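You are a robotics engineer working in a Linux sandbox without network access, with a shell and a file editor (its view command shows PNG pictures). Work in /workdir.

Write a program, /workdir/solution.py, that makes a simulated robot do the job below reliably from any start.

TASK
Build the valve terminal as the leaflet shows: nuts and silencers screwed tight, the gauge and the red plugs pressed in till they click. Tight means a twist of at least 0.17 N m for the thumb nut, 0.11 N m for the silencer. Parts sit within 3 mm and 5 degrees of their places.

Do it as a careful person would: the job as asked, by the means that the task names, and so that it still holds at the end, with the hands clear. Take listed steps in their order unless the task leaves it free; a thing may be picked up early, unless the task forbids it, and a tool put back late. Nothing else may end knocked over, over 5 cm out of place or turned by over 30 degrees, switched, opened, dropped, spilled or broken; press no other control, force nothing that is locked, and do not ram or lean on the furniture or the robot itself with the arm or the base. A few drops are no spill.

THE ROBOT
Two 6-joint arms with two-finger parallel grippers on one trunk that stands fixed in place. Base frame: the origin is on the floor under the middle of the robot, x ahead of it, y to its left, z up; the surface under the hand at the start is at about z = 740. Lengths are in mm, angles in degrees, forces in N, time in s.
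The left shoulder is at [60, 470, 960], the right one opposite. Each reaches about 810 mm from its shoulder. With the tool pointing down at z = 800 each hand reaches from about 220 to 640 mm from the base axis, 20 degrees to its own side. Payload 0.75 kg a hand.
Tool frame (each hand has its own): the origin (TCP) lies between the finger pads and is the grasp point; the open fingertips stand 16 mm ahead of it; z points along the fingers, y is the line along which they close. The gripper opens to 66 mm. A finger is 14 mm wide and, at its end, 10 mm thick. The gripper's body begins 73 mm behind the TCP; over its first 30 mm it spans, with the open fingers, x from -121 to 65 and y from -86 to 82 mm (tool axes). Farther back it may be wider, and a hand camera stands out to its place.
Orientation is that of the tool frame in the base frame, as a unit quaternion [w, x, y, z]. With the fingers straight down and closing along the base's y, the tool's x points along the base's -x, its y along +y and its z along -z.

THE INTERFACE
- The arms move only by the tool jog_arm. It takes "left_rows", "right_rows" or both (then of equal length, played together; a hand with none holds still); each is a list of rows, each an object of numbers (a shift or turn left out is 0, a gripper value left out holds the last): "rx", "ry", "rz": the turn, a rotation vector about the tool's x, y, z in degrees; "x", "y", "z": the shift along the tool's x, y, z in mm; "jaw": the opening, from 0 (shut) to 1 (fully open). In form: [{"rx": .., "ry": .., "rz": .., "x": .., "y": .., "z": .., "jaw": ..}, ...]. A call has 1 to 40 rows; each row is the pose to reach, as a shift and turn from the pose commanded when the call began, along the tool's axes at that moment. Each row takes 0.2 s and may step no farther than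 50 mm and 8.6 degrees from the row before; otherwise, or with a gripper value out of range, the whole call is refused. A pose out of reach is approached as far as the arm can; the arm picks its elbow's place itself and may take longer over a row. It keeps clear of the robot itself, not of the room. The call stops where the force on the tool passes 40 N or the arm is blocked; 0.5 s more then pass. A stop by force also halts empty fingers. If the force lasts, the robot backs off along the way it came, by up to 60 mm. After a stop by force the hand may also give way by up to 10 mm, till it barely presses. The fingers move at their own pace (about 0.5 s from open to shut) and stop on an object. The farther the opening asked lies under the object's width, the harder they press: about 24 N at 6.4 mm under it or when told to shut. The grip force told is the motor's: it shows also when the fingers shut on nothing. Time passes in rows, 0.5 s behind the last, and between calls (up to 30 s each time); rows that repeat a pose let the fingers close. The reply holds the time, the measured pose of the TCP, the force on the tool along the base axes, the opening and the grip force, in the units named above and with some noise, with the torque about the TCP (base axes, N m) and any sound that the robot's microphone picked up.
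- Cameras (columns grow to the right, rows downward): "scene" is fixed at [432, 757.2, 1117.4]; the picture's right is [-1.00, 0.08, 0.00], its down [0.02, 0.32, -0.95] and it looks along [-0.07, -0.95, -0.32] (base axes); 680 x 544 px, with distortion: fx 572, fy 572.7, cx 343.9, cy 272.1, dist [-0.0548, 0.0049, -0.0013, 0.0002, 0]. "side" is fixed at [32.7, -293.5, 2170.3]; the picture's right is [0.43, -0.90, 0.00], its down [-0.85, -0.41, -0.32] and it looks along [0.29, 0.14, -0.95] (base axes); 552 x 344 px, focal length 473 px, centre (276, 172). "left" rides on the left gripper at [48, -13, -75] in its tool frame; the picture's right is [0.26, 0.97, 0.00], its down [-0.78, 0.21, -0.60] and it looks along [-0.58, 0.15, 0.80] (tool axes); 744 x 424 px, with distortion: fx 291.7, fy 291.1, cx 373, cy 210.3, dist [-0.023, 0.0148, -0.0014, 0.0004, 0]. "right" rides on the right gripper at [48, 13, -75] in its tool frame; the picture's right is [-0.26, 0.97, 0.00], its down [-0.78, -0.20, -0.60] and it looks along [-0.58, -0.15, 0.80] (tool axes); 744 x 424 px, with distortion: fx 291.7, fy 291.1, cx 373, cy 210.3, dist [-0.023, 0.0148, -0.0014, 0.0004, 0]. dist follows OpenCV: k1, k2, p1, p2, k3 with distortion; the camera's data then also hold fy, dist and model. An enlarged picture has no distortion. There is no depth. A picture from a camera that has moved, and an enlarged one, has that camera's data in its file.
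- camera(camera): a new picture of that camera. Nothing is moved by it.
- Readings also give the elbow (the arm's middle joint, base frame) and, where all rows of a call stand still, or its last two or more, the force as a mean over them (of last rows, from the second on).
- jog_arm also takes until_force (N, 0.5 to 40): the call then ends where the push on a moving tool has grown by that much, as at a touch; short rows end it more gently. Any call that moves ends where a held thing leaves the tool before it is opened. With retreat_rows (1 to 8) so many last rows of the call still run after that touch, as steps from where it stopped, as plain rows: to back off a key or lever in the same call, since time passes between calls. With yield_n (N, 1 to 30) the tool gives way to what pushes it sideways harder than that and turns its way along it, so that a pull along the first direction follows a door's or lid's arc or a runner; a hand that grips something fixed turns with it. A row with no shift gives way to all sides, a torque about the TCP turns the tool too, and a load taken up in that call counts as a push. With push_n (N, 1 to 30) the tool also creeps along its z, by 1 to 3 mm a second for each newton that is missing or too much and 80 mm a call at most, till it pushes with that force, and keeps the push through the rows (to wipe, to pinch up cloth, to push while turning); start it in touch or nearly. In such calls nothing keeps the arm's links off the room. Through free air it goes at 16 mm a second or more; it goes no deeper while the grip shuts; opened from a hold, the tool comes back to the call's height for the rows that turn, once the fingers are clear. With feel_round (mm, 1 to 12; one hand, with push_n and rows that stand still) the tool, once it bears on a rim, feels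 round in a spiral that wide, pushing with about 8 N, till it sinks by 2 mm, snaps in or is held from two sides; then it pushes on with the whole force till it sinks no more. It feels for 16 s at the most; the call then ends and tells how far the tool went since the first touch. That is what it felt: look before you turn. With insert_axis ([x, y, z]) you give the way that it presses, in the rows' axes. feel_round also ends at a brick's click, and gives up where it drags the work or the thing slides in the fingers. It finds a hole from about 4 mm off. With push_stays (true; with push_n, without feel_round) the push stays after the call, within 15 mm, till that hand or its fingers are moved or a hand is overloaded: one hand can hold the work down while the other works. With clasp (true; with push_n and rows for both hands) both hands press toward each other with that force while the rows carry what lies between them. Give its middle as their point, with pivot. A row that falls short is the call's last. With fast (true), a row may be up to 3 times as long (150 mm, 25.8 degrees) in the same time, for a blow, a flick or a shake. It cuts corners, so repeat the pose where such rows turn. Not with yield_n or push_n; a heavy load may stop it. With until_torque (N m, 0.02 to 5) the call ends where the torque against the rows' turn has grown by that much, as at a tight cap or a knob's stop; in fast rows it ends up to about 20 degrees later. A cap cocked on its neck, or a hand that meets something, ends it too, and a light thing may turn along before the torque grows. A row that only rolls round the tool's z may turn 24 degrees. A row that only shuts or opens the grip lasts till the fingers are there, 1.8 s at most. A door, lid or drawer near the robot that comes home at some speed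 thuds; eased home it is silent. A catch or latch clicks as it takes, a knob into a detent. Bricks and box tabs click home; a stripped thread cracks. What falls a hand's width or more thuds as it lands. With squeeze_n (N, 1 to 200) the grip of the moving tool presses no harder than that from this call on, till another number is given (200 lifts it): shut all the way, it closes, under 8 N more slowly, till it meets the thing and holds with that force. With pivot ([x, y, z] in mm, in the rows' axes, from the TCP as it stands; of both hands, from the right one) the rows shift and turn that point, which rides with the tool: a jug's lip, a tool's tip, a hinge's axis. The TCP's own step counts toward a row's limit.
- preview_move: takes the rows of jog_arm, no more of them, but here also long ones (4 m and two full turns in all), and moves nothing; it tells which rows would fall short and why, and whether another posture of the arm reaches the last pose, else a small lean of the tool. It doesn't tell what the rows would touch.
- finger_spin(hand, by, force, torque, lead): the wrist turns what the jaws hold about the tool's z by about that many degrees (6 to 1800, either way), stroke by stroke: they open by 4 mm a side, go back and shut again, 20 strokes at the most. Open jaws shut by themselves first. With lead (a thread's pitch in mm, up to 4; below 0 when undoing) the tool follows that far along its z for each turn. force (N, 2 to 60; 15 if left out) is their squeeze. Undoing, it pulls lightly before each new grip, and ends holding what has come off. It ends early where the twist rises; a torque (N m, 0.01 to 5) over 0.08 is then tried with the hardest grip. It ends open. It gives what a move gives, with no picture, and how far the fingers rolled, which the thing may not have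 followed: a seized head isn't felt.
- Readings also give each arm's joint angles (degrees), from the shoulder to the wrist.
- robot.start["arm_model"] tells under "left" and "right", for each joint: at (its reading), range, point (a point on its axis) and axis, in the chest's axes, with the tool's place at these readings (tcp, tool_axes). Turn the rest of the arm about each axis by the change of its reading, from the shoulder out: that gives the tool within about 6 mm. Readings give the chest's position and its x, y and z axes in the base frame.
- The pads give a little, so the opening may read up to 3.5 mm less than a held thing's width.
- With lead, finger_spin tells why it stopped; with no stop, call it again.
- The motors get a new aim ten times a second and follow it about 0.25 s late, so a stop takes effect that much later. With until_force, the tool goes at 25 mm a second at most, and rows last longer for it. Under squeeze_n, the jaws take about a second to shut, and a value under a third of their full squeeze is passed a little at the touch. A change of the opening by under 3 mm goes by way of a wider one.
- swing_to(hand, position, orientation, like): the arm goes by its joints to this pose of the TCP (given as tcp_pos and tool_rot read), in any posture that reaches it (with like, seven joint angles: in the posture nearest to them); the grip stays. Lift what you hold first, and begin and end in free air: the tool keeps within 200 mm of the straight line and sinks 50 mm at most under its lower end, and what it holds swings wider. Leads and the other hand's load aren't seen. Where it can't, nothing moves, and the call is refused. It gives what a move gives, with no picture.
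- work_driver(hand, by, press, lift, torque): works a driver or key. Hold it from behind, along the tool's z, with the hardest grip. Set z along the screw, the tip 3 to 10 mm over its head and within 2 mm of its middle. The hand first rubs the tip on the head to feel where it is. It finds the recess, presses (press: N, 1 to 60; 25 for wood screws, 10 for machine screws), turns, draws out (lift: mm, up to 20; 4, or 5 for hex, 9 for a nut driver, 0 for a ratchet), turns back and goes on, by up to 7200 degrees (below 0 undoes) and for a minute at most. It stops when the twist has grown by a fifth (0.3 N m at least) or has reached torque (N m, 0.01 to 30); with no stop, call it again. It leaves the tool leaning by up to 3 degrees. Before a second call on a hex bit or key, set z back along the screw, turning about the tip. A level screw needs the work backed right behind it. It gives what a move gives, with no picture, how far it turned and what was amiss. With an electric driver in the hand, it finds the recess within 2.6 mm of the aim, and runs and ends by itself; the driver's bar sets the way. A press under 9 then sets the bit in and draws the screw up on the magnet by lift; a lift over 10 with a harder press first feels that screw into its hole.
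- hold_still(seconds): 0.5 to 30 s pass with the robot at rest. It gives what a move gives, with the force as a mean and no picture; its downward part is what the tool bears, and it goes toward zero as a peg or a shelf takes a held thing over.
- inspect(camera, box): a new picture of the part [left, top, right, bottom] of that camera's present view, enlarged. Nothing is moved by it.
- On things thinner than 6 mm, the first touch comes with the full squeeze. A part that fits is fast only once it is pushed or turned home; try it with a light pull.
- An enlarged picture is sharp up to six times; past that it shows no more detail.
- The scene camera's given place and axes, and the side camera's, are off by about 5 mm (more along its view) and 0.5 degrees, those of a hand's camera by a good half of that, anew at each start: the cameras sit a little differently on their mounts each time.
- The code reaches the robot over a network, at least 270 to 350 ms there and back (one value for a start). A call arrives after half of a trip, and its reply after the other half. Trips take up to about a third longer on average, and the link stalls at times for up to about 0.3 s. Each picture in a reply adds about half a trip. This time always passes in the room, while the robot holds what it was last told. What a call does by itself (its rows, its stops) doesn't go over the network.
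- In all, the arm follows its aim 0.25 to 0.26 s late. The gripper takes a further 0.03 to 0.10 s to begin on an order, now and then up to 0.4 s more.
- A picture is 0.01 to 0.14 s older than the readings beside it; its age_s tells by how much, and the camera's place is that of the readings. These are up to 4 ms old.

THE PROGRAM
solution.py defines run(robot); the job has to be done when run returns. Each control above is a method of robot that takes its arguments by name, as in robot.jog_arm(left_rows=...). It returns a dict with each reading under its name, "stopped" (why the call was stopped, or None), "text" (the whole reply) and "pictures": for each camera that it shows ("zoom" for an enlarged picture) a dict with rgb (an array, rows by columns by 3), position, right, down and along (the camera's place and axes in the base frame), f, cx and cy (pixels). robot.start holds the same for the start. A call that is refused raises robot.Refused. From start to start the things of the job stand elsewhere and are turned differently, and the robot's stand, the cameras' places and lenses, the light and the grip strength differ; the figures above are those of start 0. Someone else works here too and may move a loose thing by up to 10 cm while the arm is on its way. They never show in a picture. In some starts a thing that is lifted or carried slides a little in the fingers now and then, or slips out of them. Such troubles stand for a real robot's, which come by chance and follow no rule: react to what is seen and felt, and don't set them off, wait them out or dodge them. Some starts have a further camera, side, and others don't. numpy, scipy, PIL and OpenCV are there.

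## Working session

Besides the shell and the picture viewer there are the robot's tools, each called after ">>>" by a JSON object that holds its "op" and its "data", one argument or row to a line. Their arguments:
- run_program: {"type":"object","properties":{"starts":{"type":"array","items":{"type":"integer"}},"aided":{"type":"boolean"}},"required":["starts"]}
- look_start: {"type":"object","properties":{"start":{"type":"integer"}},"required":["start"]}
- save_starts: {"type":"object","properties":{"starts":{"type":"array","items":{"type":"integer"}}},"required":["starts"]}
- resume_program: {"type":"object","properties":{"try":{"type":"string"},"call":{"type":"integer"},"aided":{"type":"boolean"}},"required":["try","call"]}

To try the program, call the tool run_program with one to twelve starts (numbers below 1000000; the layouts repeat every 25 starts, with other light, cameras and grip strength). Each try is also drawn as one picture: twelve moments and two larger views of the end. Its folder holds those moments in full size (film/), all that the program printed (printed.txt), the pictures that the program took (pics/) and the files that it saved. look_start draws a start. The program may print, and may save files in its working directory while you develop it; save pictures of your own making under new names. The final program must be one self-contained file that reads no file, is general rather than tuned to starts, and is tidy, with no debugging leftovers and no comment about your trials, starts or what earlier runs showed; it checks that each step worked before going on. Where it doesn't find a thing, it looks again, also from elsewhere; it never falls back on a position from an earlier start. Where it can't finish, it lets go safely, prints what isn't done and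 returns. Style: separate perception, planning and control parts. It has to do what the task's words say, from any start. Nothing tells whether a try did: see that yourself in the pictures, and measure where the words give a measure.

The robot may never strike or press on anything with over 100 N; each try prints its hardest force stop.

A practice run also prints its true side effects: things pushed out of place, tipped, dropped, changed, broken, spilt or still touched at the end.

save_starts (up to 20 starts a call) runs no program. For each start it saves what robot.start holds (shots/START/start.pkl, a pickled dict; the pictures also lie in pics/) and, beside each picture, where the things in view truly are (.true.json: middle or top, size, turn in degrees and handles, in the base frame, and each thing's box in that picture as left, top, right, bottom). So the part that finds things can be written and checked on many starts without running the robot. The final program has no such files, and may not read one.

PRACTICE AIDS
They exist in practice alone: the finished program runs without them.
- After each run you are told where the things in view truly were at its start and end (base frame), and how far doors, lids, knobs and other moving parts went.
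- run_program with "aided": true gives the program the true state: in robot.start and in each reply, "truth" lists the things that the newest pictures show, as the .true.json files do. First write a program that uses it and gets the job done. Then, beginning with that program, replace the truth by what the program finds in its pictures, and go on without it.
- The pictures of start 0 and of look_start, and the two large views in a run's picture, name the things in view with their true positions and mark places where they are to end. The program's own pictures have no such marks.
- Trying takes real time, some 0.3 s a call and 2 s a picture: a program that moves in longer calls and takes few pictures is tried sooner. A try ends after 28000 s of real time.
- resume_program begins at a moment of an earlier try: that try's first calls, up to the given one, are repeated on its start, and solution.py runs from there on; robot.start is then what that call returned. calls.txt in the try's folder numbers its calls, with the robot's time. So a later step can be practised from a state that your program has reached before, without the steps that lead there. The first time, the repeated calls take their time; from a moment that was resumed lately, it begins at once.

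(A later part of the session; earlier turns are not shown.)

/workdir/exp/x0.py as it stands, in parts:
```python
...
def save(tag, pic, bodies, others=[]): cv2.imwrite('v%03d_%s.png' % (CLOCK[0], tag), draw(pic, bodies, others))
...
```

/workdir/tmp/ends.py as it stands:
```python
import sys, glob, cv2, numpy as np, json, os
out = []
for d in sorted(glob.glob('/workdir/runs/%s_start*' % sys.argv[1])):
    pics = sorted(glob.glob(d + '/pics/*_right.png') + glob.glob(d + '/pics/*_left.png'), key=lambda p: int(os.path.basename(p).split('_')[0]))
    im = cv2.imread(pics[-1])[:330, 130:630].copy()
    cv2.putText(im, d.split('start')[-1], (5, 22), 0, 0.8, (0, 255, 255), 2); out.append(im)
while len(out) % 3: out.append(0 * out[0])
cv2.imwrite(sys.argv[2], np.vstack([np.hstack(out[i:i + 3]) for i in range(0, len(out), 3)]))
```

>>> {"op": "run_program", "data": {
  "starts": [416,420,421,422,424,429]
}}

```text
start 416: the program ran to its end; ended at 2664 s after 1500 calls; force stops 0; side effects: none; picture: runs/039_start416/film.png
truly, at the start (base frame, mm): solenoid valve middle [631.0, 217.0, 763.0], turned 5.0 degrees; solenoid valve middle [357.0, 222.0, 763.0], turned -50.0 degrees; blanking block middle [524.0, -30.0, 757.0], turned -166.0 degrees; solenoid valve middle [351.0, 130.0, 763.0], turned -153.0 degrees; solenoid valve middle [613.0, 64.0, 763.0], turned 97.0 degrees; clamp bar middle [496.0, 226.0, 745.0], turned -102.0 degrees; thumb nut middle [582.0, -488.0, 749.0], turned -55.0 degrees; silencer middle [503.0, -116.0, 762.0], turned 98.0 degrees; blanking plug middle [572.0, -166.0, 754.0], turned 162.0 degrees; thumb nut middle [633.0, -372.0, 749.0], turned -161.0 degrees; silencer middle [615.0, -413.0, 750.0], turned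 -86.0 degrees; blanking plug middle [429.0, -522.0, 754.0], turned -173.0 degrees; pressure gauge middle [332.0, -384.0, 757.0], turned -28.0 degrees
truly, at the end (base frame, mm): solenoid valve middle [424.0, -66.0, 799.0], turned -91.0 degrees; solenoid valve middle [424.0, -10.0, 799.0], turned -90.0 degrees; blanking block middle [424.0, -38.0, 793.0], turned -90.0 degrees; solenoid valve middle [424.0, 18.0, 799.0], turned -91.0 degrees; solenoid valve middle [424.0, -94.0, 799.0], turned -90.0 degrees; clamp bar middle [413.0, -38.0, 811.0], turned 90.0 degrees; thumb nut middle [414.0, -128.0, 825.0], turned 49.0 degrees; silencer middle [436.0, -178.0, 792.0], turned -115.0 degrees; blanking plug middle [353.0, -38.0, 791.0], turned 160.0 degrees; thumb nut middle [414.0, 52.0, 825.0], turned -36.0 degrees; silencer middle [358.0, -178.0, 792.0], turned 4.0 degrees; blanking plug middle [377.0, -38.0, 791.0], turned -172.0 degrees; pressure gauge middle [397.0, -218.0, 785.0], turned -91.0 degrees; light sensor middle [604.0, 502.0, 770.0], turned -90.0 degrees; reflector middle [659.0, 502.0, 773.0], turned -90.0 degrees
Trouble with the blanking block on place 3: the right arm did not get where it should (stopped in row 8 (right hand): the held thing left the tool; the commanded pose is now the measured one).
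Trouble with the blanking block on place 3: the fingers did not shut on the blanking block as they should.
The valve terminal is built.

start 420: the program ran to its end; ended at 2230 s after 1363 calls; force stops 1, the hardest at 40 N; side effects: none; picture: runs/039_start420/film.png
truly, at the start (base frame, mm): solenoid valve middle [513.0, 208.0, 763.0], turned 120.0 degrees; solenoid valve middle [490.0, 133.0, 763.0], turned 31.0 degrees; blanking block middle [616.0, 255.0, 757.0], turned -110.0 degrees; solenoid valve middle [349.0, 175.0, 763.0], turned 81.0 degrees; solenoid valve middle [416.0, 207.0, 763.0], turned 176.0 degrees; clamp bar middle [573.0, -8.0, 745.0], turned 79.0 degrees; thumb nut middle [534.0, -258.0, 749.0], turned -86.0 degrees; silencer middle [359.0, -537.0, 762.0], turned 6.0 degrees; blanking plug middle [326.0, -241.0, 754.0], turned 173.0 degrees; thumb nut middle [583.0, -157.0, 749.0], turned 41.0 degrees; silencer middle [488.0, -530.0, 762.0], turned -75.0 degrees; blanking plug middle [516.0, -30.0, 754.0], turned 70.0 degrees; pressure gauge middle [337.0, -347.0, 757.0], turned -165.0 degrees
truly, at the end (base frame, mm): solenoid valve middle [424.0, -66.0, 799.0], turned -90.0 degrees; solenoid valve middle [424.0, -10.0, 799.0], turned -91.0 degrees; blanking block middle [424.0, -38.0, 793.0], turned -91.0 degrees; solenoid valve middle [424.0, 18.0, 799.0], turned -90.0 degrees; solenoid valve middle [424.0, -94.0, 799.0], turned -91.0 degrees; clamp bar middle [414.0, -38.0, 811.0], turned 90.0 degrees; thumb nut middle [414.0, -128.0, 826.0], turned 78.0 degrees; silencer middle [358.0, -178.0, 792.0], turned 31.0 degrees; blanking plug middle [377.0, -38.0, 791.0], turned 158.0 degrees;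 thumb nut middle [414.0, 52.0, 825.0], turned -161.0 degrees; silencer middle [436.0, -178.0, 792.0], turned 64.0 degrees; blanking plug middle [353.0, -38.0, 791.0], turned 26.0 degrees; pressure gauge middle [397.0, -218.0, 785.0], turned -92.0 degrees; light sensor middle [604.0, 502.0, 770.0], turned -90.0 degrees
The valve terminal is built.

start 421: the program ran to its end; ended at 2151 s after 1229 calls; force stops 0; side effects: none; picture: runs/039_start421/film.png
truly, at the start (base frame, mm): solenoid valve middle [417.0, 159.0, 763.0], turned 45.0 degrees; solenoid valve middle [386.0, 269.0, 763.0], turned 48.0 degrees; blanking block middle [487.0, 157.0, 757.0], turned -93.0 degrees; solenoid valve middle [597.0, 270.0, 763.0], turned 73.0 degrees; solenoid valve middle [600.0, 176.0, 763.0], turned 126.0 degrees; clamp bar middle [571.0, -83.0, 745.0], turned -115.0 degrees; thumb nut middle [623.0, -434.0, 749.0], turned -163.0 degrees; silencer middle [568.0, -229.0, 762.0], turned 112.0 degrees; blanking plug middle [514.0, -213.0, 754.0], turned -177.0 degrees; thumb nut middle [327.0, -400.0, 749.0], turned -93.0 degrees; silencer middle [611.0, -290.0, 762.0], turned 2.0 degrees; blanking plug middle [525.0, -279.0, 754.0], turned -79.0 degrees; pressure gauge middle [634.0, -217.0, 757.0], turned -92.0 degrees
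truly, at the end (base frame, mm): solenoid valve middle [424.0, 18.0, 799.0], turned -89.0 degrees; solenoid valve middle [424.0, -10.0, 799.0], turned -89.0 degrees; blanking block middle [424.0, -38.0, 793.0], turned -89.0 degrees; solenoid valve middle [424.0, -66.0, 799.0], turned -90.0 degrees; solenoid valve middle [424.0, -94.0, 799.0], turned -89.0 degrees; clamp bar middle [414.0, -38.0, 811.0], turned -90.0 degrees; thumb nut middle [414.0, 52.0, 825.0], turned 164.0 degrees; silencer middle [436.0, -178.0, 792.0], turned -120.0 degrees; blanking plug middle [353.0, -38.0, 791.0], turned 163.0 degrees; thumb nut middle [414.0, -128.0, 825.0], turned -17.0 degrees; silencer middle [358.0, -178.0, 792.0], turned 20.0 degrees; blanking plug middle [377.0, -38.0, 791.0], turned -110.0 degrees; pressure gauge middle [397.0, -218.0, 785.0], turned -91.0 degrees; light sensor middle [604.0, 502.0, 770.0], turned -90.0 degrees; reflector middle [659.0, 502.0, 773.0], turned -90.0 degrees
The valve terminal is built.

start 422: the program ran to its end; ended at 2234 s after 1354 calls; force stops 0; side effects: none; picture: runs/039_start422/film.png
truly, at the start (base frame, mm): solenoid valve middle [298.0, 172.0, 763.0], turned -75.0 degrees; solenoid valve middle [556.0, -227.0, 763.0], turned 154.0 degrees; blanking block middle [579.0, 100.0, 757.0], turned 48.0 degrees; solenoid valve middle [456.0, 97.0, 763.0], turned -136.0 degrees; solenoid valve middle [404.0, 154.0, 763.0], turned -85.0 degrees; clamp bar middle [516.0, -107.0, 745.0], turned 25.0 degrees; thumb nut middle [559.0, -401.0, 749.0], turned 75.0 degrees; silencer middle [455.0, -190.0, 762.0], turned -109.0 degrees; blanking plug middle [525.0, -19.0, 754.0], turned -154.0 degrees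; thumb nut middle [472.0, 9.0, 749.0], turned -58.0 degrees; silencer middle [296.0, -421.0, 762.0], turned 46.0 degrees; blanking plug middle [544.0, -517.0, 754.0], turned 176.0 degrees; pressure gauge middle [468.0, -290.0, 757.0], turned 134.0 degrees; leaflet middle [748.0, -177.0, 873.0], turned -97.0 degrees
truly, at the end (base frame, mm): solenoid valve middle [374.0, -32.0, 799.0], turned -90.0 degrees; solenoid valve middle [374.0, -60.0, 799.0], turned -90.0 degrees; blanking block middle [374.0, -88.0, 793.0], turned -90.0 degrees; solenoid valve middle [374.0, -116.0, 799.0], turned -89.0 degrees; solenoid valve middle [374.0, -144.0, 799.0], turned -91.0 degrees; clamp bar middle [364.0, -88.0, 811.0], turned 90.0 degrees; thumb nut middle [364.0, 2.0, 825.0], turned 60.0 degrees; silencer middle [386.0, -228.0, 792.0], turned 23.0 degrees; blanking plug middle [303.0, -88.0, 791.0], turned -164.0 degrees; thumb nut middle [364.0, -178.0, 825.0], turned -95.0 degrees; silencer middle [308.0, -228.0, 792.0], turned 121.0 degrees; blanking plug middle [327.0, -88.0, 791.0], turned 163.0 degrees; pressure gauge middle [347.0, -268.0, 785.0], turned -90.0 degrees; light sensor middle [554.0, 452.0, 770.0], turned -90.0 degrees; reflector middle [609.0, 452.0, 773.0], turned -90.0 degrees; side guide middle [637.0, 526.0, 749.0], turned 0.0 degrees
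The valve terminal is built.

start 424: the program ran to its end; ended at 2375 s after 1396 calls; force stops 0; side effects: none; picture: runs/039_start424/film.png
truly, at the start (base frame, mm): solenoid valve middle [599.0, -69.0, 763.0], turned -126.0 degrees; solenoid valve middle [334.0, 140.0, 763.0], turned -9.0 degrees; blanking block middle [684.0, 173.0, 757.0], turned -43.0 degrees; solenoid valve middle [405.0, 165.0, 763.0], turned 42.0 degrees; solenoid valve middle [569.0, 79.0, 763.0], turned 25.0 degrees; clamp bar middle [482.0, 22.0, 745.0], turned -78.0 degrees; thumb nut middle [642.0, -347.0, 749.0], turned 179.0 degrees; silencer middle [330.0, -433.0, 762.0], turned 91.0 degrees; blanking plug middle [698.0, -416.0, 754.0], turned -95.0 degrees; thumb nut middle [508.0, -121.0, 749.0], turned -95.0 degrees; silencer middle [607.0, -470.0, 762.0], turned -158.0 degrees; blanking plug middle [533.0, -164.0, 754.0], turned 80.0 degrees; pressure gauge middle [524.0, -294.0, 757.0], turned -7.0 degrees
truly, at the end (base frame, mm): solenoid valve middle [424.0, -82.0, 799.0], turned -90.0 degrees; solenoid valve middle [424.0, -110.0, 799.0], turned -90.0 degrees; blanking block middle [424.0, -138.0, 793.0], turned -91.0 degrees; solenoid valve middle [424.0, -166.0, 799.0], turned -91.0 degrees; solenoid valve middle [424.0, -194.0, 799.0], turned -90.0 degrees; clamp bar middle [414.0, -138.0, 811.0], turned -90.0 degrees; thumb nut middle [414.0, -228.0, 825.0], turned 162.0 degrees; silencer middle [436.0, -278.0, 792.0], turned -64.0 degrees; blanking plug middle [353.0, -138.0, 791.0], turned -65.0 degrees; thumb nut middle [414.0, -48.0, 825.0], turned -68.0 degrees; silencer middle [358.0, -278.0, 792.0], turned -158.0 degrees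; blanking plug middle [377.0, -138.0, 791.0], turned 49.0 degrees; pressure gauge middle [397.0, -318.0, 785.0], turned -91.0 degrees; light sensor middle [604.0, 402.0, 770.0], turned -90.0 degrees; reflector middle [659.0, 402.0, 773.0], turned -90.0 degrees
Trouble with the green valve on place 2: the left arm did not get where it should (stopped in row 8 (left hand): the held thing left the tool; the commanded pose is now the measured one).
The valve terminal is built.

start 429: the program ran to its end; ended at 2166 s after 1252 calls; force stops 0; side effects: none; picture: runs/039_start429/film.png
truly, at the start (base frame, mm): solenoid valve middle [543.0, 119.0, 763.0], turned -178.0 degrees; solenoid valve middle [481.0, -185.0, 763.0], turned -10.0 degrees; blanking block middle [551.0, -45.0, 757.0], turned 136.0 degrees; solenoid valve middle [397.0, 154.0, 763.0], turned -167.0 degrees; solenoid valve middle [311.0, 137.0, 763.0], turned -66.0 degrees; clamp bar middle [699.0, 171.0, 745.0], turned 172.0 degrees; thumb nut middle [489.0, 128.0, 749.0], turned -101.0 degrees; silencer middle [457.0, -293.0, 762.0], turned -43.0 degrees; blanking plug middle [532.0, -354.0, 754.0], turned 6.0 degrees; thumb nut middle [551.0, -207.0, 749.0], turned 135.0 degrees; silencer middle [573.0, -315.0, 762.0], turned -49.0 degrees; blanking plug middle [563.0, -277.0, 754.0], turned -148.0 degrees; pressure gauge middle [272.0, -395.0, 757.0], turned 120.0 degrees
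truly, at the end (base frame, mm): solenoid valve middle [374.0, -66.0, 799.0], turned -90.0 degrees; solenoid valve middle [374.0, -10.0, 799.0], turned -90.0 degrees; blanking block middle [374.0, -38.0, 793.0], turned -90.0 degrees; solenoid valve middle [374.0, 18.0, 799.0], turned -90.0 degrees; solenoid valve middle [374.0, -94.0, 799.0], turned -91.0 degrees; clamp bar middle [364.0, -39.0, 811.0], turned 90.0 degrees; thumb nut middle [364.0, 52.0, 825.0], turned -147.0 degrees; silencer middle [386.0, -178.0, 792.0], turned 74.0 degrees; blanking plug middle [327.0, -38.0, 791.0], turned -46.0 degrees; thumb nut middle [364.0, -128.0, 825.0], turned -116.0 degrees; silencer middle [308.0, -178.0, 792.0], turned -77.0 degrees; blanking plug middle [303.0, -38.0, 791.0], turned -160.0 degrees; pressure gauge middle [347.0, -218.0, 785.0], turned -91.0 degrees; light sensor middle [554.0, 502.0, 770.0], turned -90.0 degrees; reflector middle [609.0, 502.0, 773.0], turned -90.0 degrees; side guide middle [637.0, 576.0, 749.0], turned 0.0 degrees
Trouble with the blanking block on place 3: the fingers did not shut on the blanking block as they should.
The valve terminal is built.
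```

```bash
cd /workdir && cmp solution.py final_v3.py && echo same; timeout 40 ./py tmp/ends.py 039 tmp/ends039.png; python3 - <<'E'
import glob
from PIL import Image
fs=sorted(glob.glob('/workdir/runs/039_*/film.png'))
im=Image.new('RGB',(1500,800))
for i,f in enumerate(fs):
    im.paste(Image.open(f).convert('RGB').crop((70,600,570,1000)),(500*(i%3),400*(i//3)))
im.save('/workdir/tmp/scene039.png')
E
```

```text
same
```

View /workdir/tmp/ends039.png

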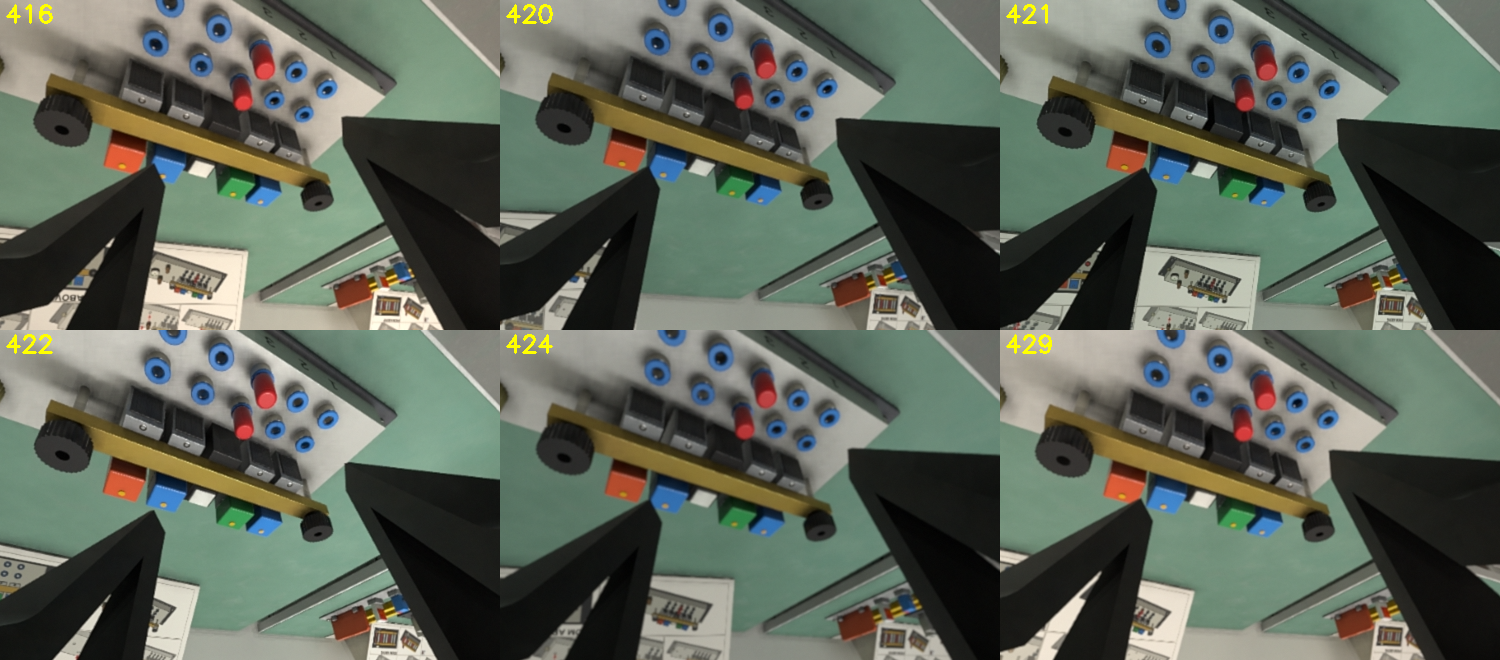

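View /workdir/tmp/scene039.png

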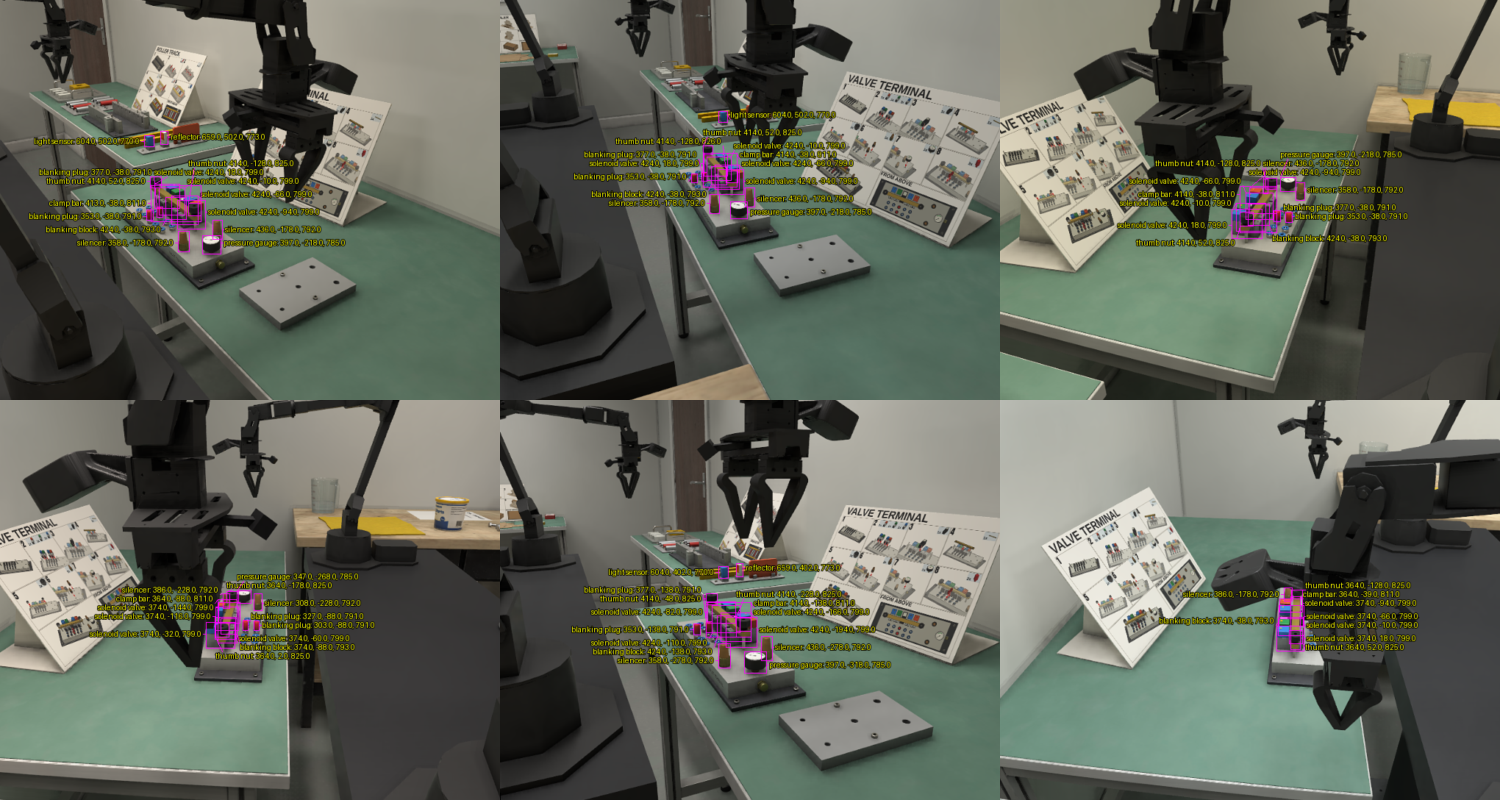

